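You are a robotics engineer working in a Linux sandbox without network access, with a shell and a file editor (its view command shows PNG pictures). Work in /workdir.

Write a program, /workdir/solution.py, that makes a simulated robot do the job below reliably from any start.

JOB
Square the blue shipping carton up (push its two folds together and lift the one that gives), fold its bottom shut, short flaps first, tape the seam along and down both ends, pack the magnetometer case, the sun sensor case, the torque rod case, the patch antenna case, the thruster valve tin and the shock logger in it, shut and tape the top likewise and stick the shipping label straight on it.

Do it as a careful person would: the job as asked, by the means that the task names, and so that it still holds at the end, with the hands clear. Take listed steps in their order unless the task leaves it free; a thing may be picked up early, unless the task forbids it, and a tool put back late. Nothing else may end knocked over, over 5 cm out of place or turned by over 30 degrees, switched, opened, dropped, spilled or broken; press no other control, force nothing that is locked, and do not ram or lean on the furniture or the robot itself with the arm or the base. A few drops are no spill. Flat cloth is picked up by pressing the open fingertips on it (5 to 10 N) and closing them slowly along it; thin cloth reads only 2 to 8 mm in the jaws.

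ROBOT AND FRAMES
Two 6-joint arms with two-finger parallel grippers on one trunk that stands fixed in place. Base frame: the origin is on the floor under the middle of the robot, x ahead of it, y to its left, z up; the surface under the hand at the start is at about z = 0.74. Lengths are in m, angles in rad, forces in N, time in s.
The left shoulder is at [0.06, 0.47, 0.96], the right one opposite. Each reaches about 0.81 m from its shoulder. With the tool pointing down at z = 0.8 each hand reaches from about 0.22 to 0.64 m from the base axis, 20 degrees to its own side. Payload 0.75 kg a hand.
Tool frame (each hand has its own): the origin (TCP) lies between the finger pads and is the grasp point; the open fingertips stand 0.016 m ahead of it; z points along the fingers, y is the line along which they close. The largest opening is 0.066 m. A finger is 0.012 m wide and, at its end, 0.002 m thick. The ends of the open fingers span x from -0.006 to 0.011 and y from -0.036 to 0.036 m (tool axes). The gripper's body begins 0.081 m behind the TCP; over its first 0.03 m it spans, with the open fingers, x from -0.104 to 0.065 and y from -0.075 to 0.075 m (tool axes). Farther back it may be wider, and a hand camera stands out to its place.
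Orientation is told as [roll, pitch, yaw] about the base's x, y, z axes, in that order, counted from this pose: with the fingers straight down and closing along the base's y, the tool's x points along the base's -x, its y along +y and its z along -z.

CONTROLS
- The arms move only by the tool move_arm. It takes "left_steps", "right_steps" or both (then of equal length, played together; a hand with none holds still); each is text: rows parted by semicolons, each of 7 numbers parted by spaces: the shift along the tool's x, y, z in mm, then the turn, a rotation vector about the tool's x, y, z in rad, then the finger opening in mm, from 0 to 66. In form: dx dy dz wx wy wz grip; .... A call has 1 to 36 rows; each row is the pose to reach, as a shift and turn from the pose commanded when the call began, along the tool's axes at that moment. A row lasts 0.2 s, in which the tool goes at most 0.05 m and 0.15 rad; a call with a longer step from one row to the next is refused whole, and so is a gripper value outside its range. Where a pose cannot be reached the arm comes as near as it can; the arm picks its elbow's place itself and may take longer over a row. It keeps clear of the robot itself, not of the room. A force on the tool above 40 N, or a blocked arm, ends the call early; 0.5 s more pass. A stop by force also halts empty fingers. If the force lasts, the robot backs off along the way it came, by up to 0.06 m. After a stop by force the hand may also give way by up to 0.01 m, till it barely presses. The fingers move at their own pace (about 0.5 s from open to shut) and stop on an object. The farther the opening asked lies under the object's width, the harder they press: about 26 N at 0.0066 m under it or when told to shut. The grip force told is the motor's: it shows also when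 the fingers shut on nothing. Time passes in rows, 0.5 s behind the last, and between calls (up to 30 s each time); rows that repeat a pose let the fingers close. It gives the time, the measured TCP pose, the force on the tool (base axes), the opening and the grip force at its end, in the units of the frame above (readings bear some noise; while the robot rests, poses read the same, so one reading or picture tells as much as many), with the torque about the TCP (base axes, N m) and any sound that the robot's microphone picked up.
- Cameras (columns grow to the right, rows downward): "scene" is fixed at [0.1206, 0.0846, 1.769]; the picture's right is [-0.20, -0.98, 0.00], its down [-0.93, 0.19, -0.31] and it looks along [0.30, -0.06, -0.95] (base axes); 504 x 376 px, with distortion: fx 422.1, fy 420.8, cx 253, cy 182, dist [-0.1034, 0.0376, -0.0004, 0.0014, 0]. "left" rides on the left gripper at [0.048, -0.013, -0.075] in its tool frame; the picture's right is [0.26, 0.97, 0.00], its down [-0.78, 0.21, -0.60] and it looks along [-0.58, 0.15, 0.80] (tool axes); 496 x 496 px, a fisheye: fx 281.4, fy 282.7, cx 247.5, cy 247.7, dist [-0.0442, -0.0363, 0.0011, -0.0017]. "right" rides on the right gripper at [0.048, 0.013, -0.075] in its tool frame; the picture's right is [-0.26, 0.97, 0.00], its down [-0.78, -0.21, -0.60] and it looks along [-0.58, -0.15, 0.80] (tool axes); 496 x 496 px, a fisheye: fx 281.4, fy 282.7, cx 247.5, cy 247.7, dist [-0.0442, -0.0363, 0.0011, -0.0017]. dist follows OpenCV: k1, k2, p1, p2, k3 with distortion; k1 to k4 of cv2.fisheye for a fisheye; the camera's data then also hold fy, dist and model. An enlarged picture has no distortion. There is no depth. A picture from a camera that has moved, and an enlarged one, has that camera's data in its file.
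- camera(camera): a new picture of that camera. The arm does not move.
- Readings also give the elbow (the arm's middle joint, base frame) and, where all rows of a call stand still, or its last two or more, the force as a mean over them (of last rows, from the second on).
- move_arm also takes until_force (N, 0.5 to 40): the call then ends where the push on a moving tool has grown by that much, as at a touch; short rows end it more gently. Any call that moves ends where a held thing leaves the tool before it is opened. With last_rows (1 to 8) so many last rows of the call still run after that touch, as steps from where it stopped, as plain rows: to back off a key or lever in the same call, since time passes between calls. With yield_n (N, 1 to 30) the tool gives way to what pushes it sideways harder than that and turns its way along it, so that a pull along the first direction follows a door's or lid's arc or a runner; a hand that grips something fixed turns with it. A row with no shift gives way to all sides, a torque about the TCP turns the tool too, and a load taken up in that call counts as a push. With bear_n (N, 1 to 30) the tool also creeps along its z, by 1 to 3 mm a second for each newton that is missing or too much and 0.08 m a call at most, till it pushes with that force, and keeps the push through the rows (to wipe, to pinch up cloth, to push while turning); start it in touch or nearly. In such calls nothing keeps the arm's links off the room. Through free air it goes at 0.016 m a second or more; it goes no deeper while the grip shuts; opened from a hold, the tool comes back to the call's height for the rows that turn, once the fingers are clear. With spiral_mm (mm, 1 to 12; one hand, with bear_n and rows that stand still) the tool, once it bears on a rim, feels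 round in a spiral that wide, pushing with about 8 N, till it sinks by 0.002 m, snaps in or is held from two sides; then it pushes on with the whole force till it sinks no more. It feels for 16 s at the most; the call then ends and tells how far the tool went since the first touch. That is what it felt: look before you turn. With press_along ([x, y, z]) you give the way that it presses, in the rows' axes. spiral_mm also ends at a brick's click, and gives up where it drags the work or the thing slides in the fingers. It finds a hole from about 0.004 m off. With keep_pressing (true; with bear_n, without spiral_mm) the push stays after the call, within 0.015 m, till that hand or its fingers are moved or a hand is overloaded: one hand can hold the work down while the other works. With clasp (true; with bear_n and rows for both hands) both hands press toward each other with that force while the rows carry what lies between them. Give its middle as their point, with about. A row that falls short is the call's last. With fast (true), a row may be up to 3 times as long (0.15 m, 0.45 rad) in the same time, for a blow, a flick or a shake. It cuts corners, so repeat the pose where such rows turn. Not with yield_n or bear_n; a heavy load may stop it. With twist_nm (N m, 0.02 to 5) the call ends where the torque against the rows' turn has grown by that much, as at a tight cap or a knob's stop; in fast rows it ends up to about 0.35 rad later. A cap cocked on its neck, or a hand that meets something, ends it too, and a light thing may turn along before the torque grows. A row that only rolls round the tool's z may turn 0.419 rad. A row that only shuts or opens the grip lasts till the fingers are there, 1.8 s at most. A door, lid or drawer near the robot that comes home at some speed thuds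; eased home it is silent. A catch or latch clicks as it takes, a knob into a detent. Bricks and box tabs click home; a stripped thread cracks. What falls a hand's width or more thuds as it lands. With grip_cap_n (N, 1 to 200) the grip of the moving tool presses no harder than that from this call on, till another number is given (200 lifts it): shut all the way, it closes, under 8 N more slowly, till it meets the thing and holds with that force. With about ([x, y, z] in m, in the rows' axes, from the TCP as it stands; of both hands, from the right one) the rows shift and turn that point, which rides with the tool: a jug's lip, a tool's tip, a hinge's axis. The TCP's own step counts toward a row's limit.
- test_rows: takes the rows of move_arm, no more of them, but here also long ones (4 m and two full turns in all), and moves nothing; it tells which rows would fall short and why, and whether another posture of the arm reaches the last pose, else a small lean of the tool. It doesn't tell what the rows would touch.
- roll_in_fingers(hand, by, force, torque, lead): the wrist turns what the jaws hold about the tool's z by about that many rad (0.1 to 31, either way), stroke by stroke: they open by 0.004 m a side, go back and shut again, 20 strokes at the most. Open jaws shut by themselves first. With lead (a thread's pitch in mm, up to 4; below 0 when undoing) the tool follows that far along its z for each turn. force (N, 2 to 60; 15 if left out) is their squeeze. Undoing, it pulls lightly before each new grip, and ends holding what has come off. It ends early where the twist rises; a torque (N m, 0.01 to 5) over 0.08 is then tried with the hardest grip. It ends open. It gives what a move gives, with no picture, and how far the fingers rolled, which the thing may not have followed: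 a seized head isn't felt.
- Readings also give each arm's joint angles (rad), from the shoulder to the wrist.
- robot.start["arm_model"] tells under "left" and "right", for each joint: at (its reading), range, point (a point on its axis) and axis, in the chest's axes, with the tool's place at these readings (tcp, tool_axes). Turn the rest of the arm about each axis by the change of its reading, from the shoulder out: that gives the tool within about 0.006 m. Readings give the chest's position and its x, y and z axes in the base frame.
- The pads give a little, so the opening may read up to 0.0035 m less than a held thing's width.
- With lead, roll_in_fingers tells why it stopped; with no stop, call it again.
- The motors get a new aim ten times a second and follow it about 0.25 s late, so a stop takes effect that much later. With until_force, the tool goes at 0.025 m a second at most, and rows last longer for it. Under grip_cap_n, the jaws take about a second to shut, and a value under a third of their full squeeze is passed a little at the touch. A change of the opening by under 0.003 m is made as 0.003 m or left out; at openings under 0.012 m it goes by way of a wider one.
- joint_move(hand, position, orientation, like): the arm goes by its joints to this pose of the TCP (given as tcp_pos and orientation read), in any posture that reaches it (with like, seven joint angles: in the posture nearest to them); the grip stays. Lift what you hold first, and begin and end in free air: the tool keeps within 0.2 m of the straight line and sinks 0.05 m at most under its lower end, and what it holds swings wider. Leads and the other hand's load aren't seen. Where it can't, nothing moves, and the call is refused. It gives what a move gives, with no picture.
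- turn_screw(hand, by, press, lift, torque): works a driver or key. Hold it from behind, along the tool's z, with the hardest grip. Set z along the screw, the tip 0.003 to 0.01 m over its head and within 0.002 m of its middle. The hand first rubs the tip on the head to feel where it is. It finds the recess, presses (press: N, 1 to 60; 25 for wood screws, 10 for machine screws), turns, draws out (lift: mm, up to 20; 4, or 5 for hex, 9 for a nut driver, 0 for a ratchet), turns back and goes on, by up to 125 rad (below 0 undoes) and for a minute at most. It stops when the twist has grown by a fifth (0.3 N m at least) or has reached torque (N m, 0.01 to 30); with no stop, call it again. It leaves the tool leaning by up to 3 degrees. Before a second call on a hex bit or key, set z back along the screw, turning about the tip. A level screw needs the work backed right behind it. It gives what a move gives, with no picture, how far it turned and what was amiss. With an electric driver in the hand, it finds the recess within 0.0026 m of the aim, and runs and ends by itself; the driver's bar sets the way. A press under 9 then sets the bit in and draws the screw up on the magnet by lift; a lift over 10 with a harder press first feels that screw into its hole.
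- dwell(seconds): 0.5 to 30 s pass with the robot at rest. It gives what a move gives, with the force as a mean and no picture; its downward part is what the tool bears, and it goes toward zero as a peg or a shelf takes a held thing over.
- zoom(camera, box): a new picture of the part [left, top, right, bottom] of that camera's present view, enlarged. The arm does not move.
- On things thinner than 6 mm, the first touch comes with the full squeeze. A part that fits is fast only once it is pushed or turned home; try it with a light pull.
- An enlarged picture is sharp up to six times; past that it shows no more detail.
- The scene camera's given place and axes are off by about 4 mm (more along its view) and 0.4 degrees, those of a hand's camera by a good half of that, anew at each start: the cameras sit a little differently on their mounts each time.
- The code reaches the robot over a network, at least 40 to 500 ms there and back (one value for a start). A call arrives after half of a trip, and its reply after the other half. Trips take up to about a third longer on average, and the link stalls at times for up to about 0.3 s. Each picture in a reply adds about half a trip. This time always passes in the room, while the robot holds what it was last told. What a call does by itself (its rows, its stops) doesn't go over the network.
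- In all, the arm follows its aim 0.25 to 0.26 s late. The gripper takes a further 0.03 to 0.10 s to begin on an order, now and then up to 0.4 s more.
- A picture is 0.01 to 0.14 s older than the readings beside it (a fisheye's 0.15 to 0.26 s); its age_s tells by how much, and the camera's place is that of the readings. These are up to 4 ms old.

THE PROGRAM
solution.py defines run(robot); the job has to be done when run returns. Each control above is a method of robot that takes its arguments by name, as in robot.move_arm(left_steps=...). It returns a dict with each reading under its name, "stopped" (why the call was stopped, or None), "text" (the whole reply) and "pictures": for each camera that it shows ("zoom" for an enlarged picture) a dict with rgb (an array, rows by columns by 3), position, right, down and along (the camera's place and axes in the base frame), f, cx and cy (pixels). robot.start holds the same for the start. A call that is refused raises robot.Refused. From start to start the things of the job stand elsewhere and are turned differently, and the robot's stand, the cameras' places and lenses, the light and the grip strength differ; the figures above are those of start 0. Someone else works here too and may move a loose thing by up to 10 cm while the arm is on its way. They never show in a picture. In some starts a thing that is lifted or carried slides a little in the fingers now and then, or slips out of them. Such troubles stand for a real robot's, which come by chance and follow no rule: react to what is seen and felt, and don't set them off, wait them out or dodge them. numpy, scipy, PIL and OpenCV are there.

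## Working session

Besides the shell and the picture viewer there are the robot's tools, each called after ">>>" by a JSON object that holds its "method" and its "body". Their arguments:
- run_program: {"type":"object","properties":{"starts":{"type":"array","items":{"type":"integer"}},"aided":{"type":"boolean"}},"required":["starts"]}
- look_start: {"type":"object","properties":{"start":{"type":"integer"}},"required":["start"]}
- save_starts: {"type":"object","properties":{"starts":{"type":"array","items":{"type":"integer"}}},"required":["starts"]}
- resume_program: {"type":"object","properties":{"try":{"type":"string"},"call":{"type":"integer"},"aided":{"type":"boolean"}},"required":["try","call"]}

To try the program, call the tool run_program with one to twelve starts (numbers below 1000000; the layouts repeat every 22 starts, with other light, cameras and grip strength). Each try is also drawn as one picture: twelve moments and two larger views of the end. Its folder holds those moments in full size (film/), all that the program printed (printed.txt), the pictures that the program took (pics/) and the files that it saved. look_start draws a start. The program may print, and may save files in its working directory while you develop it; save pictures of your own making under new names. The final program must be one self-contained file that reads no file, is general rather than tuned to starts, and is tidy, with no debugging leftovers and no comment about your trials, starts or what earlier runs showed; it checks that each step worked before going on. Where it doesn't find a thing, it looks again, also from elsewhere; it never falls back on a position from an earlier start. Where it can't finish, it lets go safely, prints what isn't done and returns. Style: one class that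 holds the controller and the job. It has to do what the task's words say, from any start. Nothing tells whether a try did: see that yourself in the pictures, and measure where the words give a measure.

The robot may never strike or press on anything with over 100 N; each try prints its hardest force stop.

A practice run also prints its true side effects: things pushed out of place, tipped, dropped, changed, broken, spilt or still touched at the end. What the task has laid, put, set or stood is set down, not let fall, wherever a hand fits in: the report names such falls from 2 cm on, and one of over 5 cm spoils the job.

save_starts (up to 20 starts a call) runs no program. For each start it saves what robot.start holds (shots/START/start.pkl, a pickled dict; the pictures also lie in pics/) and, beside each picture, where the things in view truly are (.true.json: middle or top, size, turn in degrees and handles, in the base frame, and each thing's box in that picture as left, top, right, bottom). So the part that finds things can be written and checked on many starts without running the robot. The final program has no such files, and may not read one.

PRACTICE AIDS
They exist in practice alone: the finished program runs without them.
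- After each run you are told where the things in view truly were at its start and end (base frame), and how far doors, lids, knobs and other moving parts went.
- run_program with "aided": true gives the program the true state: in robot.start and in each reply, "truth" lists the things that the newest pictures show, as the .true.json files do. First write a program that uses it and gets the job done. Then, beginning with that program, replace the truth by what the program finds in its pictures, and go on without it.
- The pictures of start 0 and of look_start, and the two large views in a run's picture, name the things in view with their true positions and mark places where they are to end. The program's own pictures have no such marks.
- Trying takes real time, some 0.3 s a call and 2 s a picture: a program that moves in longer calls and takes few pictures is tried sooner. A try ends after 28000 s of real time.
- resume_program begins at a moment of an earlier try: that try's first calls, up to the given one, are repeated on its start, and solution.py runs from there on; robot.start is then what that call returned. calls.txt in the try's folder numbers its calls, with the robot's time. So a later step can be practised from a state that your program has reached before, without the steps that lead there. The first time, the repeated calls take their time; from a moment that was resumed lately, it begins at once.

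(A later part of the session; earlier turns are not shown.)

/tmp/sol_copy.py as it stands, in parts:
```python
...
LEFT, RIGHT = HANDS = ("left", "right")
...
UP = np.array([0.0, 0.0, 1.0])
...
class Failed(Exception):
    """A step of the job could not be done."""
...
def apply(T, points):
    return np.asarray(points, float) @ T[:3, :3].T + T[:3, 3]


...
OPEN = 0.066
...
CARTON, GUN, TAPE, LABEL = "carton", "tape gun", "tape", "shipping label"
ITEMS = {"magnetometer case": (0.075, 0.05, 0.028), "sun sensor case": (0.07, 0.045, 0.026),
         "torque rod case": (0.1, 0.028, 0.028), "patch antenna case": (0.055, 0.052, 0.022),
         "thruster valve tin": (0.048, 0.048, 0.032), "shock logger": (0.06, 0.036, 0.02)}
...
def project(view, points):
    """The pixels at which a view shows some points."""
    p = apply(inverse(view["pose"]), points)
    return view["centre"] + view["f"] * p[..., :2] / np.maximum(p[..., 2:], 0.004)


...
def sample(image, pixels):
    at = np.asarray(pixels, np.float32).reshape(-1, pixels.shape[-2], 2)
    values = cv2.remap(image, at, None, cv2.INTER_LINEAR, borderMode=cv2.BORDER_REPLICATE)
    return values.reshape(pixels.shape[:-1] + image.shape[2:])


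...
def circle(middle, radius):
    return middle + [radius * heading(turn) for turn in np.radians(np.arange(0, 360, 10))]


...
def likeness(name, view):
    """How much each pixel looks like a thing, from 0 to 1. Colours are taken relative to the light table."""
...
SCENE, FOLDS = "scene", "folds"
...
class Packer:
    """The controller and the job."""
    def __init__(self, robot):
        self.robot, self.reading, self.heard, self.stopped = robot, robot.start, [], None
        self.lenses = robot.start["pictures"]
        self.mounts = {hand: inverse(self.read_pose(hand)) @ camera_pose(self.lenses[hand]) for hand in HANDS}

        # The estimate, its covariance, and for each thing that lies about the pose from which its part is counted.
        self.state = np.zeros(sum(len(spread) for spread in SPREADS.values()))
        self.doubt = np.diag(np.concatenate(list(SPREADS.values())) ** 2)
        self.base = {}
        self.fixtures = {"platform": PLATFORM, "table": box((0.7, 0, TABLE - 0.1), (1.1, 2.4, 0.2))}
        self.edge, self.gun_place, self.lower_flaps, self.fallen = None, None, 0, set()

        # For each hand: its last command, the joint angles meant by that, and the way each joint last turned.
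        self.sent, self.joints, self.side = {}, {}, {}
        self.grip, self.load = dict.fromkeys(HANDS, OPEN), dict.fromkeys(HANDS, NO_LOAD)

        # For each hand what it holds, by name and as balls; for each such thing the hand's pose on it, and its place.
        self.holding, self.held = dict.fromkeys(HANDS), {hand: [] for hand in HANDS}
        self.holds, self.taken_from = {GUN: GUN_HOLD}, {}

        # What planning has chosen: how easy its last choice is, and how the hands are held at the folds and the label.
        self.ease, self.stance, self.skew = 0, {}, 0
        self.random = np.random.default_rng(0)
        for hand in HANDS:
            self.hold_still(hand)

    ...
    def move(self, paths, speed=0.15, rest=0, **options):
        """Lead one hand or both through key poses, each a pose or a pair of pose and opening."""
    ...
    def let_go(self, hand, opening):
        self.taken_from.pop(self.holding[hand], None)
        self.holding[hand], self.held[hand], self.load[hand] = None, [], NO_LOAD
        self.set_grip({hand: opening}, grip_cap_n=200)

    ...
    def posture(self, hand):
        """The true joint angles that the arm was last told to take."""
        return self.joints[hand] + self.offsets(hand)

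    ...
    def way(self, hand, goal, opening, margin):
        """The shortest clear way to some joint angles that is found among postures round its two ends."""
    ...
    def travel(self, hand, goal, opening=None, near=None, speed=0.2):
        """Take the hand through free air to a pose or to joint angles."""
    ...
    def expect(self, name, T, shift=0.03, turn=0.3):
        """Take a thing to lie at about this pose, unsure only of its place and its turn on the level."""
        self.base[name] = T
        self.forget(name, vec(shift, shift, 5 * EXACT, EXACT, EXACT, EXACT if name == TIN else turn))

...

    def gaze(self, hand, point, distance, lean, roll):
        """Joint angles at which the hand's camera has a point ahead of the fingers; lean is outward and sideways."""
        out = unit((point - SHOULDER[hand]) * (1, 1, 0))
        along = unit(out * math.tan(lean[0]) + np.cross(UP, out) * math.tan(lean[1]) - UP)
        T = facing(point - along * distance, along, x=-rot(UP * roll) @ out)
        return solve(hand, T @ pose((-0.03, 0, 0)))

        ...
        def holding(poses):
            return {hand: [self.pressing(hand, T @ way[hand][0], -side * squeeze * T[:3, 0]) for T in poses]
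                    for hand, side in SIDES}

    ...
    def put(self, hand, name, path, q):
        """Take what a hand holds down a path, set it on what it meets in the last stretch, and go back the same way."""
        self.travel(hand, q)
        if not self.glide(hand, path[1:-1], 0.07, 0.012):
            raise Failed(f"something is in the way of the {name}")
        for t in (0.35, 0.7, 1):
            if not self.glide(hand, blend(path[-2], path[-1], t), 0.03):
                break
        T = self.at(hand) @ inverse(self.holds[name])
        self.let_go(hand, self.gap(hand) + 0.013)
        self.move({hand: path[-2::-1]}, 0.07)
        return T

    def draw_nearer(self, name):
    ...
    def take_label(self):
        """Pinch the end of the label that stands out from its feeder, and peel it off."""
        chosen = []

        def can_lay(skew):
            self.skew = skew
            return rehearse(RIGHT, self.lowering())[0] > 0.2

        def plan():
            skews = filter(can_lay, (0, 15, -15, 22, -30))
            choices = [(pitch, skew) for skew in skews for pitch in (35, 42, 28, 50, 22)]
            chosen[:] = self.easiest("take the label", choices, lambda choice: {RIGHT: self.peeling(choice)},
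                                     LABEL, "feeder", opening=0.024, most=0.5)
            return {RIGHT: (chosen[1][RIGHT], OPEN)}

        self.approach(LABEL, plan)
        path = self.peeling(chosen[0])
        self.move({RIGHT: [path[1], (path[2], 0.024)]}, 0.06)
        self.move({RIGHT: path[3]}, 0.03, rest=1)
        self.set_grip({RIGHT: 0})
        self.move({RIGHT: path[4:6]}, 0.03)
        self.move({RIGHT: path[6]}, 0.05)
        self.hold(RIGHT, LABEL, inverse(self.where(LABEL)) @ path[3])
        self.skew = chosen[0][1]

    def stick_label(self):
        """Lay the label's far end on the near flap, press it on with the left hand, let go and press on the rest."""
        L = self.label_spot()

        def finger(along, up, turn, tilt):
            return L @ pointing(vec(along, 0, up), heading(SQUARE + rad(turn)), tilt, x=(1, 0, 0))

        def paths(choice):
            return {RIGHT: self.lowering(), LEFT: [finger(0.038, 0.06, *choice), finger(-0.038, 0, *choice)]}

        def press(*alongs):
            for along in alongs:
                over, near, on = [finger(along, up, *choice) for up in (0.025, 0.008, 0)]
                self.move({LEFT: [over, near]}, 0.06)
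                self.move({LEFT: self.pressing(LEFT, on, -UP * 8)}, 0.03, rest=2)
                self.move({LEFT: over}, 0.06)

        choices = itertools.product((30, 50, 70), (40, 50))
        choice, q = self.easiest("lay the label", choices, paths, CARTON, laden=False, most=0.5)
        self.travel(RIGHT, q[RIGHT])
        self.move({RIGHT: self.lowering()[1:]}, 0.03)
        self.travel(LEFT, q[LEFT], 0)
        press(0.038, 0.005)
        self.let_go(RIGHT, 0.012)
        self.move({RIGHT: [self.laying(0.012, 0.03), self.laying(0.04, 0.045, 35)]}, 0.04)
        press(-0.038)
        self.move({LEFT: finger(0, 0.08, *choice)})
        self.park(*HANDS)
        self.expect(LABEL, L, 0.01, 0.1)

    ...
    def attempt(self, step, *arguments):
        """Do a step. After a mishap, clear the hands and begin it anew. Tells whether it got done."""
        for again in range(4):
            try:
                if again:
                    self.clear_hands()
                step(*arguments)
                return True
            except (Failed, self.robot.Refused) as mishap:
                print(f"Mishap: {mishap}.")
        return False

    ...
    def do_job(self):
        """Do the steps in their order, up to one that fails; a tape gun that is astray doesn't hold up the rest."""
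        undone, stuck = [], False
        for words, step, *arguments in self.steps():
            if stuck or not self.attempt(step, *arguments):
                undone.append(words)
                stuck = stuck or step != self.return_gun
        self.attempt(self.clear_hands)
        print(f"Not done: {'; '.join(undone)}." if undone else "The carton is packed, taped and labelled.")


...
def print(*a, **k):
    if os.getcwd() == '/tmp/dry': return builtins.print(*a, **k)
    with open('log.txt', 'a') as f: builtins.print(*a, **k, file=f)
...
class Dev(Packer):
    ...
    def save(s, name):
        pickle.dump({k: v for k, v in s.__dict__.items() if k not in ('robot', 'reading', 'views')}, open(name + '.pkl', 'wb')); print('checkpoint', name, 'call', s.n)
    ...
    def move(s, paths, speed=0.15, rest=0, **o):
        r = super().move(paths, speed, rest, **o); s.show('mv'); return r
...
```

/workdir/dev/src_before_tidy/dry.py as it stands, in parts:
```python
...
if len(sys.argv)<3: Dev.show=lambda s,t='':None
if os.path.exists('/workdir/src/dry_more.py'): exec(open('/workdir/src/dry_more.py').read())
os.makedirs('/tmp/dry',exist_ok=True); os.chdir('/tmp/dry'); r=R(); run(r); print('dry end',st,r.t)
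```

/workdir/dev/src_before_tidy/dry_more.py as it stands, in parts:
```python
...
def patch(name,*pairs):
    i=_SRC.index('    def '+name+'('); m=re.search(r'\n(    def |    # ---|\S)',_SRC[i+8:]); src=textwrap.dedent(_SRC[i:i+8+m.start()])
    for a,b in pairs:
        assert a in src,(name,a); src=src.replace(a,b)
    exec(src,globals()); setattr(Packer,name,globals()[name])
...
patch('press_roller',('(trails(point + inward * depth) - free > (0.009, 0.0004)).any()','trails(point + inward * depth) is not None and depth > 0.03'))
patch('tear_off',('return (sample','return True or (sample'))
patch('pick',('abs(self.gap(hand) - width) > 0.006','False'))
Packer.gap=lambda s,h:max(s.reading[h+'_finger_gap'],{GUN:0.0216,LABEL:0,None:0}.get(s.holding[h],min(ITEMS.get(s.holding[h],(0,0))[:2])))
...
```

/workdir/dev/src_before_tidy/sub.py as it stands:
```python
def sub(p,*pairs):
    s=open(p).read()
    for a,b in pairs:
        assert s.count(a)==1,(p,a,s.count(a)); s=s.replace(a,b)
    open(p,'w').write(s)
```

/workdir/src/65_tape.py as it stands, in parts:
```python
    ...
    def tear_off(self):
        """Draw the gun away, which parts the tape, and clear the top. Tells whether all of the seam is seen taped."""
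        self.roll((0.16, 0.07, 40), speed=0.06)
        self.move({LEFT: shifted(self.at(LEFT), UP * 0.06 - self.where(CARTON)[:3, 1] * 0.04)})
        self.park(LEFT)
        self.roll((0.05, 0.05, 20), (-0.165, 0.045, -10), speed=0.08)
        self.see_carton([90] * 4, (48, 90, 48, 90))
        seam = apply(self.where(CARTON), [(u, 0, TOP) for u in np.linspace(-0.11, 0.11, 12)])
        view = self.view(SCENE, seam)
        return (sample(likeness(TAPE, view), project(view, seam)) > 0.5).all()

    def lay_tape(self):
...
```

```bash
cd /workdir/src; for s in 9 14; do diff /tmp/dry_old/out$s.txt /tmp/dry/out$s.txt | head -12 | cut -c1-200; done
python3 - <<'E'
from sub import sub
sub('40_seeing.py',('''    def gaze(self, hand, point, distance, lean, roll):
''','''    def looks_like(self, name, points, camera=SCENE, margin=0.03):
        """How much each of some points looks like a thing, from 0 to 1, in a new picture."""
        view = self.view(camera, points, margin)
        return sample(likeness(name, view), project(view, points))

    def gaze(self, hand, point, distance, lean, roll):
'''))
sub('65_tape.py',('''        view = self.view(SCENE, seam)
        return (sample(likeness(TAPE, view), project(view, seam)) > 0.5).all()
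''','''        return (self.looks_like(TAPE, seam) > 0.5).all()
'''))
sub('70_pack.py',
('''        """Take what a hand holds down a path, set it on what it meets in the last stretch, and go back the same way."""
''','''        """Take what a hand holds down a path, set it on what it meets in the last stretch, and go back the same way.

        Gives the thing's pose, once the hand's camera has shown that it, and not bare card, is there.
        """
'''),
('''        self.move({hand: path[-2::-1]}, 0.07)
        return T
''','''        self.move({hand: path[-2]}, 0.07)
        top = apply(T, circle(UP * ITEMS[name][2] / 2, 0.009))
        bare = self.looks_like(CARTON, top, hand, 0.05).mean() > 0.7
        self.move({hand: path[-3::-1]}, 0.07)
        if bare:
            self.expect(name, T)
            self.fallen.add(name)
            raise Failed(f"the {name} isn't where it was set down")
        return T
'''))
sub('75_label.py',
('''        self.skew = chosen[0][1]
''','''        self.skew, self.peeled = chosen[0][1], (self.posture(RIGHT), path)

    def check_feeder(self):
        """See that the label has come off with the hand, which has to be out of the way by now."""
        L = self.taken_from[LABEL]
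        if self.looks_like(LABEL, apply(L, circle(np.zeros(3), 0.025)), margin=0.15).mean() > 0.5:
            self.expect(LABEL, L, 0.005, 0.05)
            self.let_go(RIGHT, OPEN)
            raise Failed("the label is still on its feeder")

    def return_label(self):
        """Lay the held label back on its feeder, the way it came."""
        q, path = self.peeled
        self.travel(RIGHT, q)
        self.move({RIGHT: path[5:2:-1]}, 0.03)
        self.let_go(RIGHT, 0.024)
        self.move({RIGHT: path[2::-1]}, 0.05)
'''),
('''        self.travel(RIGHT, q[RIGHT])
''','''        self.travel(RIGHT, q[RIGHT])
        self.check_feeder()
'''))
sub('30_motion.py',('self.ease, self.stance, self.skew = 0, {}, 0','self.ease, self.stance, self.skew, self.peeled = 0, {}, 0, None'))
sub('80_job.py',
('''            except (Failed, self.robot.Refused) as mishap:
''','''            except (Failed, self.robot.Refused, LookupError, ValueError, cv2.error) as mishap:
'''),
('''        self.attempt(self.clear_hands)
''','''        if self.holding[RIGHT] == LABEL:
            self.attempt(self.return_label)
        self.attempt(self.clear_hands)
'''))
sub('dry_more.py',("patch('tear_off',('return (sample','return True or (sample'))\n","Packer.looks_like=lambda s,n,p,*a,**k:np.full(len(p),float(n==TAPE))\n"))
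E
cat >> dev.py <<'E'

def looks_like_dev(s, name, points, camera=SCENE, margin=0.03):
    r = Packer.looks_like(s, name, points, camera, margin)
    if name != TAPE and not os.environ.get('DRY'):
        v = s.views[-1]; im = v['rgb'].copy(); like = likeness(name, v)
        for u in project(v, points): cv2.circle(im, tuple(np.round(u * 8).astype(int).tolist()), 8, (0, 255, 0), -1, shift=3)
        Image.fromarray(np.hstack([im, np.uint8(np.dstack([like * 255] * 3))])).save(f"k{s.n:04d}_{name.split()[0]}.png"); print('  LIKE', s.n, name, camera, '%.2f' % r.mean())
    return r
Dev.looks_like = looks_like_dev
E
./mk.sh y.py; cp ../solution.py /tmp/sol_copy.py; SOL=/tmp/sol_copy.py N=6 ./dryall.sh 0 5 13 16
```

```text
102c102
< dry end 9 1251.3999999999985
---
> dry end 9 1251.1999999999985
58c58
<   easiest take the magnetometer case ['T', 0.05, -36] {'l': (0.79, [-0.5, 0.7, 1.4, -0.7, 0.7, 1.2])}
---
>   easiest take the magnetometer case ['T', 0.05, -36] {'l': (0.79, [-0.5, 0.7, 1.4, 2.5, -0.7, -2.0])}
60c60
< checkpoint s8 call 263
---
> checkpoint s8 call 264
64c64
< checkpoint s9 call 279
---
> checkpoint s9 call 280
0: == 17 see that the label is straight NOTE 0.35,0.00,90  NOTE 0.35,-0.16,135  NOTE 0.35,0.00,90  NOTE 0.35,-0.10,145   dry end 0 1221.7
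5: == 17 see that the label is straight NOTE 0.35,0.00,90  NOTE 0.35,-0.16,135  NOTE 0.35,0.04,90  NOTE 0.35,-0.10,145   dry end 5 1183.2
13: == 17 see that the label is straight NOTE 0.35,0.00,90  NOTE 0.35,-0.16,135  NOTE 0.35,0.00,90  NOTE 0.35,-0.10,145   dry end 13 1299.
16: == 17 see that the label is straight NOTE 0.35,0.00,90  NOTE 0.35,-0.16,135  NOTE 0.35,0.04,90  NOTE 0.35,-0.10,145   dry end 16 1283.
```

>>> {"method": "run_program", "body": {"starts": [79,80,81,82,83,84,85,97,88,89,90,92], "aided": true}}

```text
start 79: the program ran to its end; ended at 1846 s after 662 calls; force stops 0; side effects: none; picture: runs/112_start79/film.png
truly, at the start (base frame, m): blue shipping carton middle [0.42, -0.145, 0.742], turned -90.0 degrees; magnetometer case middle [0.44, 0.094, 0.754], turned -1.0 degrees; blue shipping carton inside top [0.375, -0.145, 0.828], turned -90.0 degrees; sun sensor case middle [0.282, 0.02, 0.753], turned 94.0 degrees; torque rod case middle [0.677, -0.176, 0.754], turned 80.0 degrees; patch antenna case middle [0.598, -0.082, 0.751], turned 155.0 degrees; thruster valve tin middle [0.552, 0.23, 0.756], turned 157.0 degrees; shock logger middle [0.469, 0.225, 0.75], turned 51.0 degrees; shipping label middle [0.685, -0.55, 0.815], turned -90.0 degrees; blue shipping carton back wall middle [0.42, -0.315, 0.752], turned to 178.0 degrees (shut 90.0, open 0.0); blue shipping carton back bottom flap middle [0.326, -0.315, 0.752], turned to 0.0 degrees (shut 90.0, open 0.0); blue shipping carton left bottom flap middle [0.33, -0.11, 0.749], turned to 0.0 degrees (shut 90.0, open 0.0); blue shipping carton back top flap middle [0.514, -0.315, 0.752], turned to 0.0 degrees (shut 90.0, open 0.0); blue shipping carton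 left wall middle [0.42, -0.11, 0.749], turned to 2.0 degrees (shut 90.0, open 0.0); blue shipping carton front bottom flap middle [0.326, -0.145, 0.742], turned to 0.0 degrees (shut 90.0, open 0.0); blue shipping carton left top flap middle [0.51, -0.11, 0.749], turned to 0.0 degrees (shut 90.0, open 0.0)
truly, at the end (base frame, m): blue shipping carton middle [0.389, -0.024, 0.792], turned -31.0 degrees; magnetometer case middle [0.425, -0.101, 0.761], turned 145.0 degrees; blue shipping carton inside top [0.345, -0.099, 0.748], turned -31.0 degrees; sun sensor case middle [0.365, -0.057, 0.758], turned -32.0 degrees; torque rod case middle [0.389, -0.154, 0.761], turned 156.0 degrees; thruster valve tin middle [0.317, -0.116, 0.761], turned -176.0 degrees; shock logger middle [0.265, -0.08, 0.757], turned -28.0 degrees; shipping label middle [0.323, -0.131, 0.845], turned 60.0 degrees; red tape gun middle [0.429, -0.569, 0.769], turned 5.0 degrees
truly, parts that move: blue shipping carton back wall turns from 90 (shut) to 0 (open) degrees: 178 at the start, 45 to 178 on the way, 89.2 at the end; blue shipping carton back bottom flap turns from 90 (shut) to 0 (open) degrees: 0 at the start, -0.2 to 90.3 on the way, 90 at the end; blue shipping carton left bottom flap turns from 90 (shut) to 0 (open) degrees: 0 at the start, 0 to 147.8 on the way, 89.7 at the end; blue shipping carton back top flap turns from 90 (shut) to 0 (open) degrees: 0 at the start, -1.8 to 90.3 on the way, 90 at the end; blue shipping carton left wall turns from 90 (shut) to 0 (open) degrees: 2 at the start, 2 to 92.1 on the way, 90.8 at the end; blue shipping carton front bottom flap turns from 90 (shut) to 0 (open) degrees: 0 at the start, 0 to 90.3 on the way, 90 at the end; blue shipping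 carton left top flap turns from 90 (shut) to 0 (open) degrees: 0 at the start, 0 to 143.6 on the way, 89.9 at the end; blue shipping carton front top flap turns from 90 (shut) to 0 (open) degrees: 0 at the start, -2.1 to 90.3 on the way, 90.2 at the end

start 80: the program ran to its end; ended at 1411 s after 591 calls; force stops 0; side effects: none; picture: runs/112_start80/film.png
truly, at the start (base frame, m): blue shipping carton middle [0.348, 0.043, 0.742], turned -75.0 degrees; magnetometer case middle [0.558, 0.055, 0.754], turned -70.0 degrees; blue shipping carton inside top [0.305, 0.031, 0.828], turned -75.0 degrees; sun sensor case middle [0.383, 0.255, 0.753], turned -149.0 degrees; torque rod case middle [0.477, 0.344, 0.754], turned 107.0 degrees; patch antenna case middle [0.612, 0.171, 0.751], turned -87.0 degrees; thruster valve tin middle [0.632, 0.355, 0.756], turned 150.0 degrees; shock logger middle [0.368, 0.363, 0.75], turned -15.0 degrees; shipping label middle [0.734, -0.352, 0.815], turned -64.0 degrees; blue shipping carton front bottom flap middle [0.257, 0.019, 0.742], turned to 0.0 degrees (shut 90.0, open 0.0); blue shipping carton left bottom flap middle [0.252, 0.054, 0.749], turned to 0.0 degrees (shut 90.0, open 0.0); blue shipping carton back bottom flap middle [0.301, -0.145, 0.752], turned to 0.0 degrees (shut 90.0, open 0.0); blue shipping carton left wall middle [0.339, 0.077, 0.749], turned to 2.0 degrees (shut 90.0, open 0.0); blue shipping carton back wall middle [0.391, -0.121, 0.752], turned to 178.0 degrees (shut 90.0, open 0.0); blue shipping carton front top flap middle [0.438, 0.067, 0.742], turned to 0.0 degrees (shut 90.0, open 0.0); blue shipping carton left top flap middle [0.426, 0.1, 0.749], turned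 to 0.0 degrees (shut 90.0, open 0.0)
truly, at the end (base frame, m): blue shipping carton middle [0.394, -0.033, 0.792], turned -33.0 degrees; magnetometer case middle [0.429, -0.109, 0.761], turned -32.0 degrees; blue shipping carton inside top [0.347, -0.106, 0.748], turned -33.0 degrees; sun sensor case middle [0.366, -0.064, 0.758], turned 148.0 degrees; torque rod case middle [0.384, -0.164, 0.761], turned 152.0 degrees; thruster valve tin middle [0.314, -0.119, 0.762], turned 20.0 degrees; shock logger middle [0.267, -0.084, 0.757], turned -31.0 degrees; shipping label middle [0.321, -0.139, 0.845], turned 58.0 degrees
truly, parts that move: blue shipping carton front bottom flap turns from 90 (shut) to 0 (open) degrees: 0 at the start, 0 to 90.3 on the way, 90 at the end; blue shipping carton left bottom flap turns from 90 (shut) to 0 (open) degrees: 0 at the start, 0 to 148 on the way, 89.7 at the end; blue shipping carton back bottom flap turns from 90 (shut) to 0 (open) degrees: 0 at the start, -0.1 to 90.3 on the way, 90 at the end; blue shipping carton left wall turns from 90 (shut) to 0 (open) degrees: 2 at the start, 2 to 92.1 on the way, 90.8 at the end; blue shipping carton back wall turns from 90 (shut) to 0 (open) degrees: 178 at the start, 45 to 178 on the way, 89.2 at the end; blue shipping carton front top flap turns from 90 (shut) to 0 (open) degrees: 0 at the start, -1.5 to 90.3 on the way, 90.2 at the end; blue shipping carton left top flap turns from 90 (shut) to 0 (open) degrees: 0 at the start, 0 to 143.6 on the way, 89.9 at the end; blue shipping carton back top flap turns from 90 (shut) to 0 (open) degrees: 0 at the start, -3.5 to 90.3 on the way, 89.9 at the end

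start 81: the program ran to its end; ended at 1552 s after 557 calls; force stops 0; side effects: none; picture: runs/112_start81/film.png
truly, at the start (base frame, m): blue shipping carton middle [0.405, 0.02, 0.742], turned -92.0 degrees; magnetometer case middle [0.405, 0.212, 0.754], turned -92.0 degrees; blue shipping carton inside top [0.36, 0.021, 0.828], turned -92.0 degrees; sun sensor case middle [0.32, 0.285, 0.753], turned -23.0 degrees; torque rod case middle [0.588, 0.131, 0.754], turned -102.0 degrees; patch antenna case middle [0.434, 0.302, 0.751], turned -161.0 degrees; thruster valve tin middle [0.58, 0.308, 0.756], turned -88.0 degrees; shock logger middle [0.387, 0.394, 0.75], turned 103.0 degrees; shipping label middle [0.674, -0.364, 0.815], turned -60.0 degrees; blue shipping carton back bottom flap middle [0.306, -0.147, 0.752], turned to 0.0 degrees (shut 90.0, open 0.0); blue shipping carton front bottom flap middle [0.311, 0.023, 0.742], turned to 0.0 degrees (shut 90.0, open 0.0); blue shipping carton left bottom flap middle [0.316, 0.058, 0.749], turned to 0.0 degrees (shut 90.0, open 0.0); blue shipping carton back wall middle [0.4, -0.15, 0.752], turned to 178.0 degrees (shut 90.0, open 0.0); blue shipping carton left wall middle [0.406, 0.055, 0.749], turned to 2.0 degrees (shut 90.0, open 0.0); blue shipping carton left top flap middle [0.496, 0.052, 0.749], turned to 0.0 degrees (shut 90.0, open 0.0); blue shipping carton back top flap middle [0.493, -0.153, 0.752], turned to 0.0 degrees (shut 90.0, open 0.0)
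truly, at the end (base frame, m): blue shipping carton middle [0.393, -0.029, 0.792], turned -32.0 degrees; magnetometer case middle [0.428, -0.112, 0.761], turned -36.0 degrees; blue shipping carton inside top [0.347, -0.103, 0.748], turned -32.0 degrees; sun sensor case middle [0.363, -0.067, 0.758], turned -32.0 degrees; torque rod case middle [0.38, -0.164, 0.761], turned -27.0 degrees; patch antenna case middle [0.295, -0.027, 0.758], turned 155.0 degrees; thruster valve tin middle [0.314, -0.128, 0.761], turned -33.0 degrees; shock logger middle [0.261, -0.09, 0.757], turned -29.0 degrees; shipping label middle [0.322, -0.135, 0.846], turned 59.0 degrees
truly, parts that move: blue shipping carton back bottom flap turns from 90 (shut) to 0 (open) degrees: 0 at the start, 0 to 90.4 on the way, 90 at the end; blue shipping carton front bottom flap turns from 90 (shut) to 0 (open) degrees: 0 at the start, -0.1 to 90.4 on the way, 90 at the end; blue shipping carton left bottom flap turns from 90 (shut) to 0 (open) degrees: 0 at the start, 0 to 150.1 on the way, 89.7 at the end; blue shipping carton back wall turns from 90 (shut) to 0 (open) degrees: 178 at the start, 45 to 178 on the way, 89.3 at the end; blue shipping carton left wall turns from 90 (shut) to 0 (open) degrees: 2 at the start, 2 to 92.1 on the way, 90.7 at the end; blue shipping carton left top flap turns from 90 (shut) to 0 (open) degrees: 0 at the start, 0 to 143.6 on the way, 89.9 at the end; blue shipping carton back top flap turns from 90 (shut) to 0 (open) degrees: 0 at the start, -0.6 to 90.3 on the way, 90 at the end; blue shipping carton front top flap turns from 90 (shut) to 0 (open) degrees: 0 at the start, 0 to 90.3 on the way, 90.2 at the end

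start 82: the program ran to its end; ended at 1006 s after 449 calls; force stops 0; side effects: none; picture: runs/112_start82/film.png
truly, at the start (base frame, m): blue shipping carton middle [0.419, -0.099, 0.742], turned -82.0 degrees; magnetometer case middle [0.435, 0.313, 0.754], turned -99.0 degrees; blue shipping carton inside top [0.375, -0.105, 0.828], turned -82.0 degrees; sun sensor case middle [0.38, 0.136, 0.753], turned -87.0 degrees; torque rod case middle [0.483, 0.124, 0.754], turned 68.0 degrees; patch antenna case middle [0.617, -0.072, 0.751], turned 44.0 degrees; thruster valve tin middle [0.297, 0.206, 0.756], turned -136.0 degrees; shock logger middle [0.641, 0.111, 0.75], turned 110.0 degrees; shipping label middle [0.647, -0.507, 0.815], turned -89.0 degrees; blue shipping carton left bottom flap middle [0.325, -0.076, 0.749], turned to 0.0 degrees (shut 90.0, open 0.0); blue shipping carton front bottom flap middle [0.326, -0.111, 0.742], turned to 0.0 degrees (shut 90.0, open 0.0); blue shipping carton left wall middle [0.414, -0.064, 0.749], turned to 2.0 degrees (shut 90.0, open 0.0); blue shipping carton back bottom flap middle [0.348, -0.28, 0.752], turned to 0.0 degrees (shut 90.0, open 0.0); blue shipping carton back wall middle [0.441, -0.267, 0.752], turned to 178.0 degrees (shut 90.0, open 0.0); blue shipping carton left top flap middle [0.503, -0.052, 0.749], turned to 0.0 degrees (shut 90.0, open 0.0); blue shipping carton front top flap middle [0.512, -0.087, 0.742], turned to 0.0 degrees (shut 90.0, open 0.0)
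truly, at the end (base frame, m): blue shipping carton middle [0.439, 0.037, 0.792], turned -89.0 degrees; magnetometer case middle [0.393, -0.037, 0.761], turned -94.0 degrees; blue shipping carton inside top [0.352, 0.036, 0.748], turned -89.0 degrees; sun sensor case middle [0.394, 0.043, 0.758], turned 92.0 degrees; torque rod case middle [0.323, -0.024, 0.761], turned 95.0 degrees; patch antenna case middle [0.395, 0.122, 0.758], turned 91.0 degrees; thruster valve tin middle [0.319, 0.056, 0.761], turned 91.0 degrees; shock logger middle [0.669, 0.119, 0.75], turned 110.0 degrees; shipping label middle [0.647, -0.507, 0.815], turned -89.0 degrees; red tape gun middle [0.418, -0.592, 0.769], turned 7.0 degrees
truly, parts that move: blue shipping carton left bottom flap turns from 90 (shut) to 0 (open) degrees: 0 at the start, 0 to 148.2 on the way, 89.8 at the end; blue shipping carton front bottom flap turns from 90 (shut) to 0 (open) degrees: 0 at the start, -0.4 to 90.3 on the way, 90 at the end; blue shipping carton left wall turns from 90 (shut) to 0 (open) degrees: 2 at the start, 2 to 92.1 on the way, 91.9 at the end; blue shipping carton back bottom flap turns from 90 (shut) to 0 (open) degrees: 0 at the start, -0.3 to 90.3 on the way, 90 at the end; blue shipping carton back wall turns from 90 (shut) to 0 (open) degrees: 178 at the start, 45 to 178 on the way, 88.1 at the end; blue shipping carton left top flap turns from 90 (shut) to 0 (open) degrees: 0 at the start, 0 to 0 on the way, 0 at the end; blue shipping carton front top flap turns from 90 (shut) to 0 (open) degrees: 0 at the start, -0.4 to 2 on the way, 0.2 at the end; blue shipping carton back top flap turns from 90 (shut) to 0 (open) degrees: 0 at the start, -1.1 to 1.9 on the way, 1.3 at the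 end
NOT DONE pack the shock logger

start 83: the program ran to its end; ended at 1513 s after 620 calls; force stops 0; side effects: none; picture: runs/112_start83/film.png
truly, at the start (base frame, m): blue shipping carton middle [0.501, -0.066, 0.742], turned -78.0 degrees; magnetometer case middle [0.482, 0.399, 0.754], turned 148.0 degrees; blue shipping carton inside top [0.457, -0.075, 0.828], turned -78.0 degrees; sun sensor case middle [0.303, 0.098, 0.753], turned -88.0 degrees; torque rod case middle [0.501, 0.192, 0.754], turned 58.0 degrees; patch antenna case middle [0.373, 0.236, 0.751], turned 124.0 degrees; thruster valve tin middle [0.568, 0.302, 0.756], turned -62.0 degrees; shock logger middle [0.382, 0.395, 0.75], turned -60.0 degrees; shipping label middle [0.682, -0.434, 0.815], turned -72.0 degrees; blue shipping carton left bottom flap middle [0.406, -0.05, 0.749], turned to 0.0 degrees (shut 90.0, open 0.0); blue shipping carton front bottom flap middle [0.409, -0.086, 0.742], turned to 0.0 degrees (shut 90.0, open 0.0); blue shipping carton left wall middle [0.494, -0.032, 0.749], turned to 2.0 degrees (shut 90.0, open 0.0); blue shipping carton back bottom flap middle [0.445, -0.252, 0.752], turned to 0.0 degrees (shut 90.0, open 0.0); blue shipping carton left top flap middle [0.582, -0.013, 0.749], turned to 0.0 degrees (shut 90.0, open 0.0); blue shipping carton back wall middle [0.536, -0.232, 0.752], turned to 178.0 degrees (shut 90.0, open 0.0); blue shipping carton front top flap middle [0.593, -0.046, 0.742], turned to 0.0 degrees (shut 90.0, open 0.0)
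truly, at the end (base frame, m): blue shipping carton middle [0.397, -0.024, 0.792], turned -30.0 degrees; magnetometer case middle [0.435, -0.105, 0.761], turned 146.0 degrees; blue shipping carton inside top [0.353, -0.099, 0.748], turned -30.0 degrees; sun sensor case middle [0.37, -0.06, 0.758], turned 149.0 degrees; torque rod case middle [0.388, -0.157, 0.761], turned 155.0 degrees; patch antenna case middle [0.302, -0.02, 0.758], turned 63.0 degrees; thruster valve tin middle [0.321, -0.123, 0.761], turned -6.0 degrees; shock logger middle [0.264, -0.082, 0.757], turned 143.0 degrees; shipping label middle [0.337, -0.13, 0.845], turned 59.0 degrees; red tape gun middle [0.447, -0.491, 0.769], turned 34.0 degrees
truly, parts that move: blue shipping carton left bottom flap turns from 90 (shut) to 0 (open) degrees: 0 at the start, 0 to 150.9 on the way, 89.7 at the end; blue shipping carton front bottom flap turns from 90 (shut) to 0 (open) degrees: 0 at the start, -0.2 to 90.3 on the way, 90 at the end; blue shipping carton left wall turns from 90 (shut) to 0 (open) degrees: 2 at the start, 2 to 92.1 on the way, 90.8 at the end; blue shipping carton back bottom flap turns from 90 (shut) to 0 (open) degrees: 0 at the start, -0.1 to 90.3 on the way, 90 at the end; blue shipping carton left top flap turns from 90 (shut) to 0 (open) degrees: 0 at the start, 0 to 143.6 on the way, 89.9 at the end; blue shipping carton back wall turns from 90 (shut) to 0 (open) degrees: 178 at the start, 45 to 178 on the way, 89.2 at the end; blue shipping carton front top flap turns from 90 (shut) to 0 (open) degrees: 0 at the start, -0.1 to 90.3 on the way, 90.2 at the end; blue shipping carton back top flap turns from 90 (shut) to 0 (open) degrees: 0 at the start, -1.6 to 90.3 on the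 way, 89.9 at the end

start 84: the program ran to its end; ended at 1417 s after 563 calls; force stops 0; side effects: none; picture: runs/112_start84/film.png
truly, at the start (base frame, m): blue shipping carton middle [0.393, -0.013, 0.742], turned -91.0 degrees; magnetometer case middle [0.471, 0.161, 0.754], turned -173.0 degrees; blue shipping carton inside top [0.349, -0.012, 0.828], turned -91.0 degrees; sun sensor case middle [0.506, 0.271, 0.753], turned 82.0 degrees; torque rod case middle [0.605, 0.142, 0.754], turned 38.0 degrees; patch antenna case middle [0.33, 0.392, 0.751], turned -32.0 degrees; thruster valve tin middle [0.616, 0.33, 0.756], turned -165.0 degrees; shock logger middle [0.383, 0.208, 0.75], turned -49.0 degrees; shipping label middle [0.769, -0.404, 0.815], turned -67.0 degrees; blue shipping carton back wall middle [0.389, -0.183, 0.752], turned to 178.0 degrees (shut 90.0, open 0.0); blue shipping carton back bottom flap middle [0.295, -0.18, 0.752], turned to 0.0 degrees (shut 90.0, open 0.0); blue shipping carton front bottom flap middle [0.299, -0.011, 0.742], turned to 0.0 degrees (shut 90.0, open 0.0); blue shipping carton left wall middle [0.394, 0.022, 0.749], turned to 2.0 degrees (shut 90.0, open 0.0); blue shipping carton left bottom flap middle [0.304, 0.024, 0.749], turned to 0.0 degrees (shut 90.0, open 0.0); blue shipping carton back top flap middle [0.483, -0.185, 0.752], turned to 0.0 degrees (shut 90.0, open 0.0); blue shipping carton front top flap middle [0.487, -0.015, 0.742], turned to 0.0 degrees (shut 90.0, open 0.0)
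truly, at the end (base frame, m): blue shipping carton middle [0.401, -0.029, 0.792], turned -32.0 degrees; magnetometer case middle [0.438, -0.11, 0.761], turned -35.0 degrees; sun sensor case middle [0.372, -0.064, 0.758], turned -32.0 degrees; patch antenna case middle [0.308, -0.026, 0.758], turned -116.0 degrees; thruster valve tin middle [0.325, -0.12, 0.761], turned 69.0 degrees; shock logger middle [0.272, -0.084, 0.757], turned -36.0 degrees; shipping label middle [0.336, -0.137, 0.845], turned 59.0 degrees
truly, parts that move: blue shipping carton back wall turns from 90 (shut) to 0 (open) degrees: 178 at the start, 45 to 178 on the way, 89.3 at the end; blue shipping carton back bottom flap turns from 90 (shut) to 0 (open) degrees: 0 at the start, 0 to 90.3 on the way, 90 at the end; blue shipping carton front bottom flap turns from 90 (shut) to 0 (open) degrees: 0 at the start, -0.4 to 90.3 on the way, 90 at the end; blue shipping carton left wall turns from 90 (shut) to 0 (open) degrees: 2 at the start, 2 to 92.1 on the way, 90.7 at the end; blue shipping carton left bottom flap turns from 90 (shut) to 0 (open) degrees: 0 at the start, 0 to 148.4 on the way, 89.7 at the end; blue shipping carton back top flap turns from 90 (shut) to 0 (open) degrees: 0 at the start, -0.8 to 90.3 on the way, 89.9 at the end; blue shipping carton front top flap turns from 90 (shut) to 0 (open) degrees: 0 at the start, -0.2 to 90.3 on the way, 90.1 at the end; blue shipping carton left top flap turns from 90 (shut) to 0 (open) degrees: 0 at the start, 0 to 143.6 on the way, 89.8 at the end

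start 85: the program ran to its end; ended at 1417 s after 559 calls; force stops 0; side effects: none; picture: runs/112_start85/film.png
truly, at the start (base frame, m): blue shipping carton middle [0.42, 0.055, 0.742], turned -90.0 degrees; magnetometer case middle [0.599, 0.328, 0.754], turned -18.0 degrees; blue shipping carton inside top [0.375, 0.055, 0.828], turned -90.0 degrees; sun sensor case middle [0.32, 0.26, 0.753], turned -2.0 degrees; torque rod case middle [0.616, 0.216, 0.754], turned -130.0 degrees; patch antenna case middle [0.436, 0.402, 0.751], turned 171.0 degrees; thruster valve tin middle [0.58, 0.42, 0.756], turned 146.0 degrees; shock logger middle [0.416, 0.295, 0.75], turned 76.0 degrees; shipping label middle [0.685, -0.35, 0.815], turned -90.0 degrees; blue shipping carton back bottom flap middle [0.326, -0.115, 0.752], turned to 0.0 degrees (shut 90.0, open 0.0); blue shipping carton front bottom flap middle [0.326, 0.055, 0.742], turned to 0.0 degrees (shut 90.0, open 0.0); blue shipping carton left bottom flap middle [0.33, 0.09, 0.749], turned to 0.0 degrees (shut 90.0, open 0.0); blue shipping carton back wall middle [0.42, -0.115, 0.752], turned to 178.0 degrees (shut 90.0, open 0.0); blue shipping carton left wall middle [0.42, 0.09, 0.749], turned to 2.0 degrees (shut 90.0, open 0.0); blue shipping carton back top flap middle [0.514, -0.115, 0.752], turned to 0.0 degrees (shut 90.0, open 0.0); blue shipping carton front top flap middle [0.514, 0.055, 0.742], turned to 0.0 degrees (shut 90.0, open 0.0)
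truly, at the end (base frame, m): blue shipping carton middle [0.397, -0.032, 0.792], turned -33.0 degrees; magnetometer case middle [0.438, -0.11, 0.761], turned -37.0 degrees; blue shipping carton inside top [0.35, -0.105, 0.748], turned -33.0 degrees; sun sensor case middle [0.372, -0.065, 0.758], turned -33.0 degrees; torque rod case middle [0.389, -0.161, 0.761], turned 153.0 degrees; patch antenna case middle [0.304, -0.025, 0.758], turned 154.0 degrees; thruster valve tin middle [0.322, -0.123, 0.761], turned -159.0 degrees; shock logger middle [0.271, -0.084, 0.757], turned -31.0 degrees; shipping label middle [0.329, -0.14, 0.845], turned 57.0 degrees
truly, parts that move: blue shipping carton back bottom flap turns from 90 (shut) to 0 (open) degrees: 0 at the start, 0 to 90.3 on the way, 90 at the end; blue shipping carton front bottom flap turns from 90 (shut) to 0 (open) degrees: 0 at the start, 0 to 90.3 on the way, 90 at the end; blue shipping carton left bottom flap turns from 90 (shut) to 0 (open) degrees: 0 at the start, 0 to 150.3 on the way, 89.7 at the end; blue shipping carton back wall turns from 90 (shut) to 0 (open) degrees: 178 at the start, 45 to 178 on the way, 89.3 at the end; blue shipping carton left wall turns from 90 (shut) to 0 (open) degrees: 2 at the start, 2 to 92.1 on the way, 90.7 at the end; blue shipping carton back top flap turns from 90 (shut) to 0 (open) degrees: 0 at the start, -0.4 to 90.3 on the way, 90 at the end; blue shipping carton front top flap turns from 90 (shut) to 0 (open) degrees: 0 at the start, -1.6 to 90.3 on the way, 90.1 at the end; blue shipping carton left top flap turns from 90 (shut) to 0 (open) degrees: 0 at the start, 0 to 143.6 on the way, 89.9 at the end

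start 97: the program ran to its end; ended at 1603 s after 600 calls; force stops 0; side effects: none; picture: runs/112_start97/film.png
truly, at the start (base frame, m): blue shipping carton middle [0.349, -0.078, 0.742], turned -73.0 degrees; magnetometer case middle [0.572, -0.044, 0.754], turned -29.0 degrees; blue shipping carton inside top [0.306, -0.091, 0.828], turned -73.0 degrees; sun sensor case middle [0.438, 0.152, 0.753], turned 23.0 degrees; torque rod case middle [0.387, 0.322, 0.754], turned -88.0 degrees; patch antenna case middle [0.525, 0.33, 0.751], turned 83.0 degrees; thruster valve tin middle [0.591, 0.186, 0.756], turned 72.0 degrees; shock logger middle [0.433, 0.23, 0.75], turned 7.0 degrees; shipping label middle [0.687, -0.4, 0.815], turned -109.0 degrees; blue shipping carton front bottom flap middle [0.259, -0.105, 0.742], turned to 0.0 degrees (shut 90.0, open 0.0); blue shipping carton left bottom flap middle [0.252, -0.07, 0.749], turned to 0.0 degrees (shut 90.0, open 0.0); blue shipping carton left wall middle [0.338, -0.044, 0.749], turned to 2.0 degrees (shut 90.0, open 0.0); blue shipping carton back wall middle [0.397, -0.241, 0.752], turned to 178.0 degrees (shut 90.0, open 0.0); blue shipping carton back bottom flap middle [0.307, -0.268, 0.752], turned to 0.0 degrees (shut 90.0, open 0.0); blue shipping carton left top flap middle [0.425, -0.019, 0.749], turned to 0.0 degrees (shut 90.0, open 0.0); blue shipping carton front top flap middle [0.438, -0.051, 0.742], turned to 0.0 degrees (shut 90.0, open 0.0)
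truly, at the end (base frame, m): blue shipping carton middle [0.392, -0.031, 0.792], turned -29.0 degrees; blue shipping carton inside top [0.35, -0.107, 0.748], turned -29.0 degrees; sun sensor case middle [0.367, -0.072, 0.758], turned 147.0 degrees; torque rod case middle [0.39, -0.165, 0.761], turned -23.0 degrees; patch antenna case middle [0.3, -0.033, 0.758], turned 67.0 degrees; thruster valve tin middle [0.322, -0.128, 0.761], turned -49.0 degrees; shock logger middle [0.263, -0.093, 0.757], turned -36.0 degrees; shipping label middle [0.331, -0.142, 0.846], turned 61.0 degrees; red tape gun middle [0.429, -0.481, 0.769], turned 15.0 degrees
truly, parts that move: blue shipping carton front bottom flap turns from 90 (shut) to 0 (open) degrees: 0 at the start, 0 to 90.3 on the way, 90 at the end; blue shipping carton left bottom flap turns from 90 (shut) to 0 (open) degrees: 0 at the start, 0 to 149.3 on the way, 89.7 at the end; blue shipping carton left wall turns from 90 (shut) to 0 (open) degrees: 2 at the start, 2 to 92.1 on the way, 90.8 at the end; blue shipping carton back wall turns from 90 (shut) to 0 (open) degrees: 178 at the start, 45 to 178 on the way, 89.2 at the end; blue shipping carton back bottom flap turns from 90 (shut) to 0 (open) degrees: 0 at the start, -0.3 to 90.3 on the way, 90 at the end; blue shipping carton left top flap turns from 90 (shut) to 0 (open) degrees: 0 at the start, 0 to 143.6 on the way, 89.9 at the end; blue shipping carton front top flap turns from 90 (shut) to 0 (open) degrees: 0 at the start, -0.1 to 90.3 on the way, 90.2 at the end; blue shipping carton back top flap turns from 90 (shut) to 0 (open) degrees: 0 at the start, -1.3 to 90.3 on the way, 89.9 at the end

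start 88: the program ran to its end; ended at 1391 s after 570 calls; force stops 1, the hardest at 40 N; side effects: none; picture: runs/112_start88/film.png
truly, at the start (base frame, m): blue shipping carton middle [0.391, -0.018, 0.742], turned -96.0 degrees; magnetometer case middle [0.532, 0.235, 0.754], turned -41.0 degrees; blue shipping carton inside top [0.346, -0.013, 0.828], turned -96.0 degrees; sun sensor case middle [0.585, 0.082, 0.753], turned 87.0 degrees; torque rod case middle [0.401, 0.359, 0.754], turned -23.0 degrees; patch antenna case middle [0.442, 0.157, 0.751], turned 100.0 degrees; thruster valve tin middle [0.304, 0.316, 0.756], turned 8.0 degrees; shock logger middle [0.334, 0.212, 0.75], turned 44.0 degrees; shipping label middle [0.658, -0.363, 0.815], turned -92.0 degrees; blue shipping carton left wall middle [0.394, 0.017, 0.749], turned to 2.0 degrees (shut 90.0, open 0.0); blue shipping carton left bottom flap middle [0.305, 0.026, 0.749], turned to 0.0 degrees (shut 90.0, open 0.0); blue shipping carton back wall middle [0.374, -0.187, 0.752], turned to 178.0 degrees (shut 90.0, open 0.0); blue shipping carton back bottom flap middle [0.28, -0.177, 0.752], turned to 0.0 degrees (shut 90.0, open 0.0); blue shipping carton left top flap middle [0.484, 0.008, 0.749], turned to 0.0 degrees (shut 90.0, open 0.0); blue shipping carton front bottom flap middle [0.297, -0.008, 0.742], turned to 0.0 degrees (shut 90.0, open 0.0); blue shipping carton back top flap middle [0.467, -0.196, 0.752], turned to 0.0 degrees (shut 90.0, open 0.0)
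truly, at the end (base frame, m): blue shipping carton middle [0.4, -0.033, 0.792], turned -32.0 degrees; magnetometer case middle [0.434, -0.112, 0.761], turned 145.0 degrees; blue shipping carton inside top [0.354, -0.107, 0.748], turned -32.0 degrees; sun sensor case middle [0.365, -0.069, 0.758], turned 149.0 degrees; torque rod case middle [0.388, -0.168, 0.761], turned 151.0 degrees; patch antenna case middle [0.304, -0.031, 0.758], turned 154.0 degrees; thruster valve tin middle [0.321, -0.132, 0.761], turned 65.0 degrees; shock logger middle [0.268, -0.09, 0.757], turned -38.0 degrees; shipping label middle [0.332, -0.138, 0.845], turned 58.0 degrees
truly, parts that move: blue shipping carton left wall turns from 90 (shut) to 0 (open) degrees: 2 at the start, 2 to 92.1 on the way, 91.1 at the end; blue shipping carton left bottom flap turns from 90 (shut) to 0 (open) degrees: 0 at the start, 0 to 149.1 on the way, 89.7 at the end; blue shipping carton back wall turns from 90 (shut) to 0 (open) degrees: 178 at the start, 45 to 178 on the way, 88.9 at the end; blue shipping carton back bottom flap turns from 90 (shut) to 0 (open) degrees: 0 at the start, -0.5 to 90.3 on the way, 90 at the end; blue shipping carton left top flap turns from 90 (shut) to 0 (open) degrees: 0 at the start, 0 to 143.6 on the way, 89.9 at the end; blue shipping carton front bottom flap turns from 90 (shut) to 0 (open) degrees: 0 at the start, 0 to 90.3 on the way, 90 at the end; blue shipping carton back top flap turns from 90 (shut) to 0 (open) degrees: 0 at the start, -0.5 to 90.3 on the way, 89.8 at the end; blue shipping carton front top flap turns from 90 (shut) to 0 (open) degrees: 0 at the start, -0.7 to 90.3 on the way, 90.2 at the end

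start 89: the program ran to its end; ended at 1518 s after 595 calls; force stops 0; side effects: none; picture: runs/112_start89/film.png
truly, at the start (base frame, m): blue shipping carton middle [0.402, -0.064, 0.742], turned -87.0 degrees; magnetometer case middle [0.589, 0.076, 0.754], turned 91.0 degrees; blue shipping carton inside top [0.357, -0.066, 0.828], turned -87.0 degrees; sun sensor case middle [0.314, 0.209, 0.753], turned -7.0 degrees; torque rod case middle [0.447, 0.349, 0.754], turned 1.0 degrees; patch antenna case middle [0.415, 0.176, 0.751], turned 110.0 degrees; thruster valve tin middle [0.501, 0.226, 0.756], turned -138.0 degrees; shock logger middle [0.32, 0.351, 0.75], turned 152.0 degrees; shipping label middle [0.679, -0.469, 0.815], turned -72.0 degrees; blue shipping carton back bottom flap middle [0.318, -0.239, 0.752], turned to 0.0 degrees (shut 90.0, open 0.0); blue shipping carton front bottom flap middle [0.308, -0.069, 0.742], turned to 0.0 degrees (shut 90.0, open 0.0); blue shipping carton left bottom flap middle [0.31, -0.034, 0.749], turned to 0.0 degrees (shut 90.0, open 0.0); blue shipping carton back wall middle [0.412, -0.233, 0.752], turned to 178.0 degrees (shut 90.0, open 0.0); blue shipping carton left wall middle [0.4, -0.029, 0.749], turned to 2.0 degrees (shut 90.0, open 0.0); blue shipping carton left top flap middle [0.49, -0.023, 0.749], turned to 0.0 degrees (shut 90.0, open 0.0); blue shipping carton back top flap middle [0.505, -0.228, 0.752], turned to 0.0 degrees (shut 90.0, open 0.0)
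truly, at the end (base frame, m): blue shipping carton middle [0.393, -0.02, 0.792], turned -31.0 degrees; magnetometer case middle [0.425, -0.099, 0.761], turned 148.0 degrees; blue shipping carton inside top [0.348, -0.094, 0.748], turned -31.0 degrees; sun sensor case middle [0.362, -0.055, 0.758], turned 149.0 degrees; torque rod case middle [0.382, -0.154, 0.761], turned 154.0 degrees; patch antenna case middle [0.293, -0.017, 0.758], turned -24.0 degrees; thruster valve tin middle [0.314, -0.12, 0.761], turned -81.0 degrees; shock logger middle [0.262, -0.081, 0.757], turned 144.0 degrees; shipping label middle [0.329, -0.125, 0.845], turned 58.0 degrees; red tape gun middle [0.434, -0.492, 0.769], turned 21.0 degrees
truly, parts that move: blue shipping carton back bottom flap turns from 90 (shut) to 0 (open) degrees: 0 at the start, 0 to 90.3 on the way, 90 at the end; blue shipping carton front bottom flap turns from 90 (shut) to 0 (open) degrees: 0 at the start, -0.1 to 90.3 on the way, 90 at the end; blue shipping carton left bottom flap turns from 90 (shut) to 0 (open) degrees: 0 at the start, 0 to 148.5 on the way, 89.7 at the end; blue shipping carton back wall turns from 90 (shut) to 0 (open) degrees: 178 at the start, 45 to 178 on the way, 89.2 at the end; blue shipping carton left wall turns from 90 (shut) to 0 (open) degrees: 2 at the start, 2 to 92.1 on the way, 90.8 at the end; blue shipping carton left top flap turns from 90 (shut) to 0 (open) degrees: 0 at the start, 0 to 143.6 on the way, 89.9 at the end; blue shipping carton back top flap turns from 90 (shut) to 0 (open) degrees: 0 at the start, -1.3 to 90.3 on the way, 90 at the end; blue shipping carton front top flap turns from 90 (shut) to 0 (open) degrees: 0 at the start, 0 to 90.3 on the way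, 90.2 at the end

start 90: the program ran to its end; ended at 1429 s after 540 calls; force stops 0; side effects: none; picture: runs/112_start90/film.png
truly, at the start (base frame, m): blue shipping carton middle [0.418, 0.073, 0.742], turned -103.0 degrees; magnetometer case middle [0.372, 0.307, 0.754], turned 64.0 degrees; blue shipping carton inside top [0.374, 0.082, 0.828], turned -103.0 degrees; sun sensor case middle [0.615, 0.26, 0.753], turned -177.0 degrees; torque rod case middle [0.668, 0.43, 0.754], turned -19.0 degrees; patch antenna case middle [0.534, 0.287, 0.751], turned 175.0 degrees; thruster valve tin middle [0.454, 0.323, 0.756], turned -95.0 degrees; shock logger middle [0.411, 0.509, 0.75], turned -163.0 degrees; shipping label middle [0.696, -0.346, 0.815], turned -66.0 degrees; blue shipping carton back bottom flap middle [0.288, -0.072, 0.752], turned to 0.0 degrees (shut 90.0, open 0.0); blue shipping carton front bottom flap middle [0.326, 0.093, 0.742], turned to 0.0 degrees (shut 90.0, open 0.0); blue shipping carton back wall middle [0.38, -0.093, 0.752], turned to 178.0 degrees (shut 90.0, open 0.0); blue shipping carton left bottom flap middle [0.338, 0.127, 0.749], turned to 0.0 degrees (shut 90.0, open 0.0); blue shipping carton left wall middle [0.426, 0.107, 0.749], turned to 2.0 degrees (shut 90.0, open 0.0); blue shipping carton back top flap middle [0.471, -0.114, 0.752], turned to 0.0 degrees (shut 90.0, open 0.0); blue shipping carton front top flap middle [0.509, 0.052, 0.742], turned to 0.0 degrees (shut 90.0, open 0.0)
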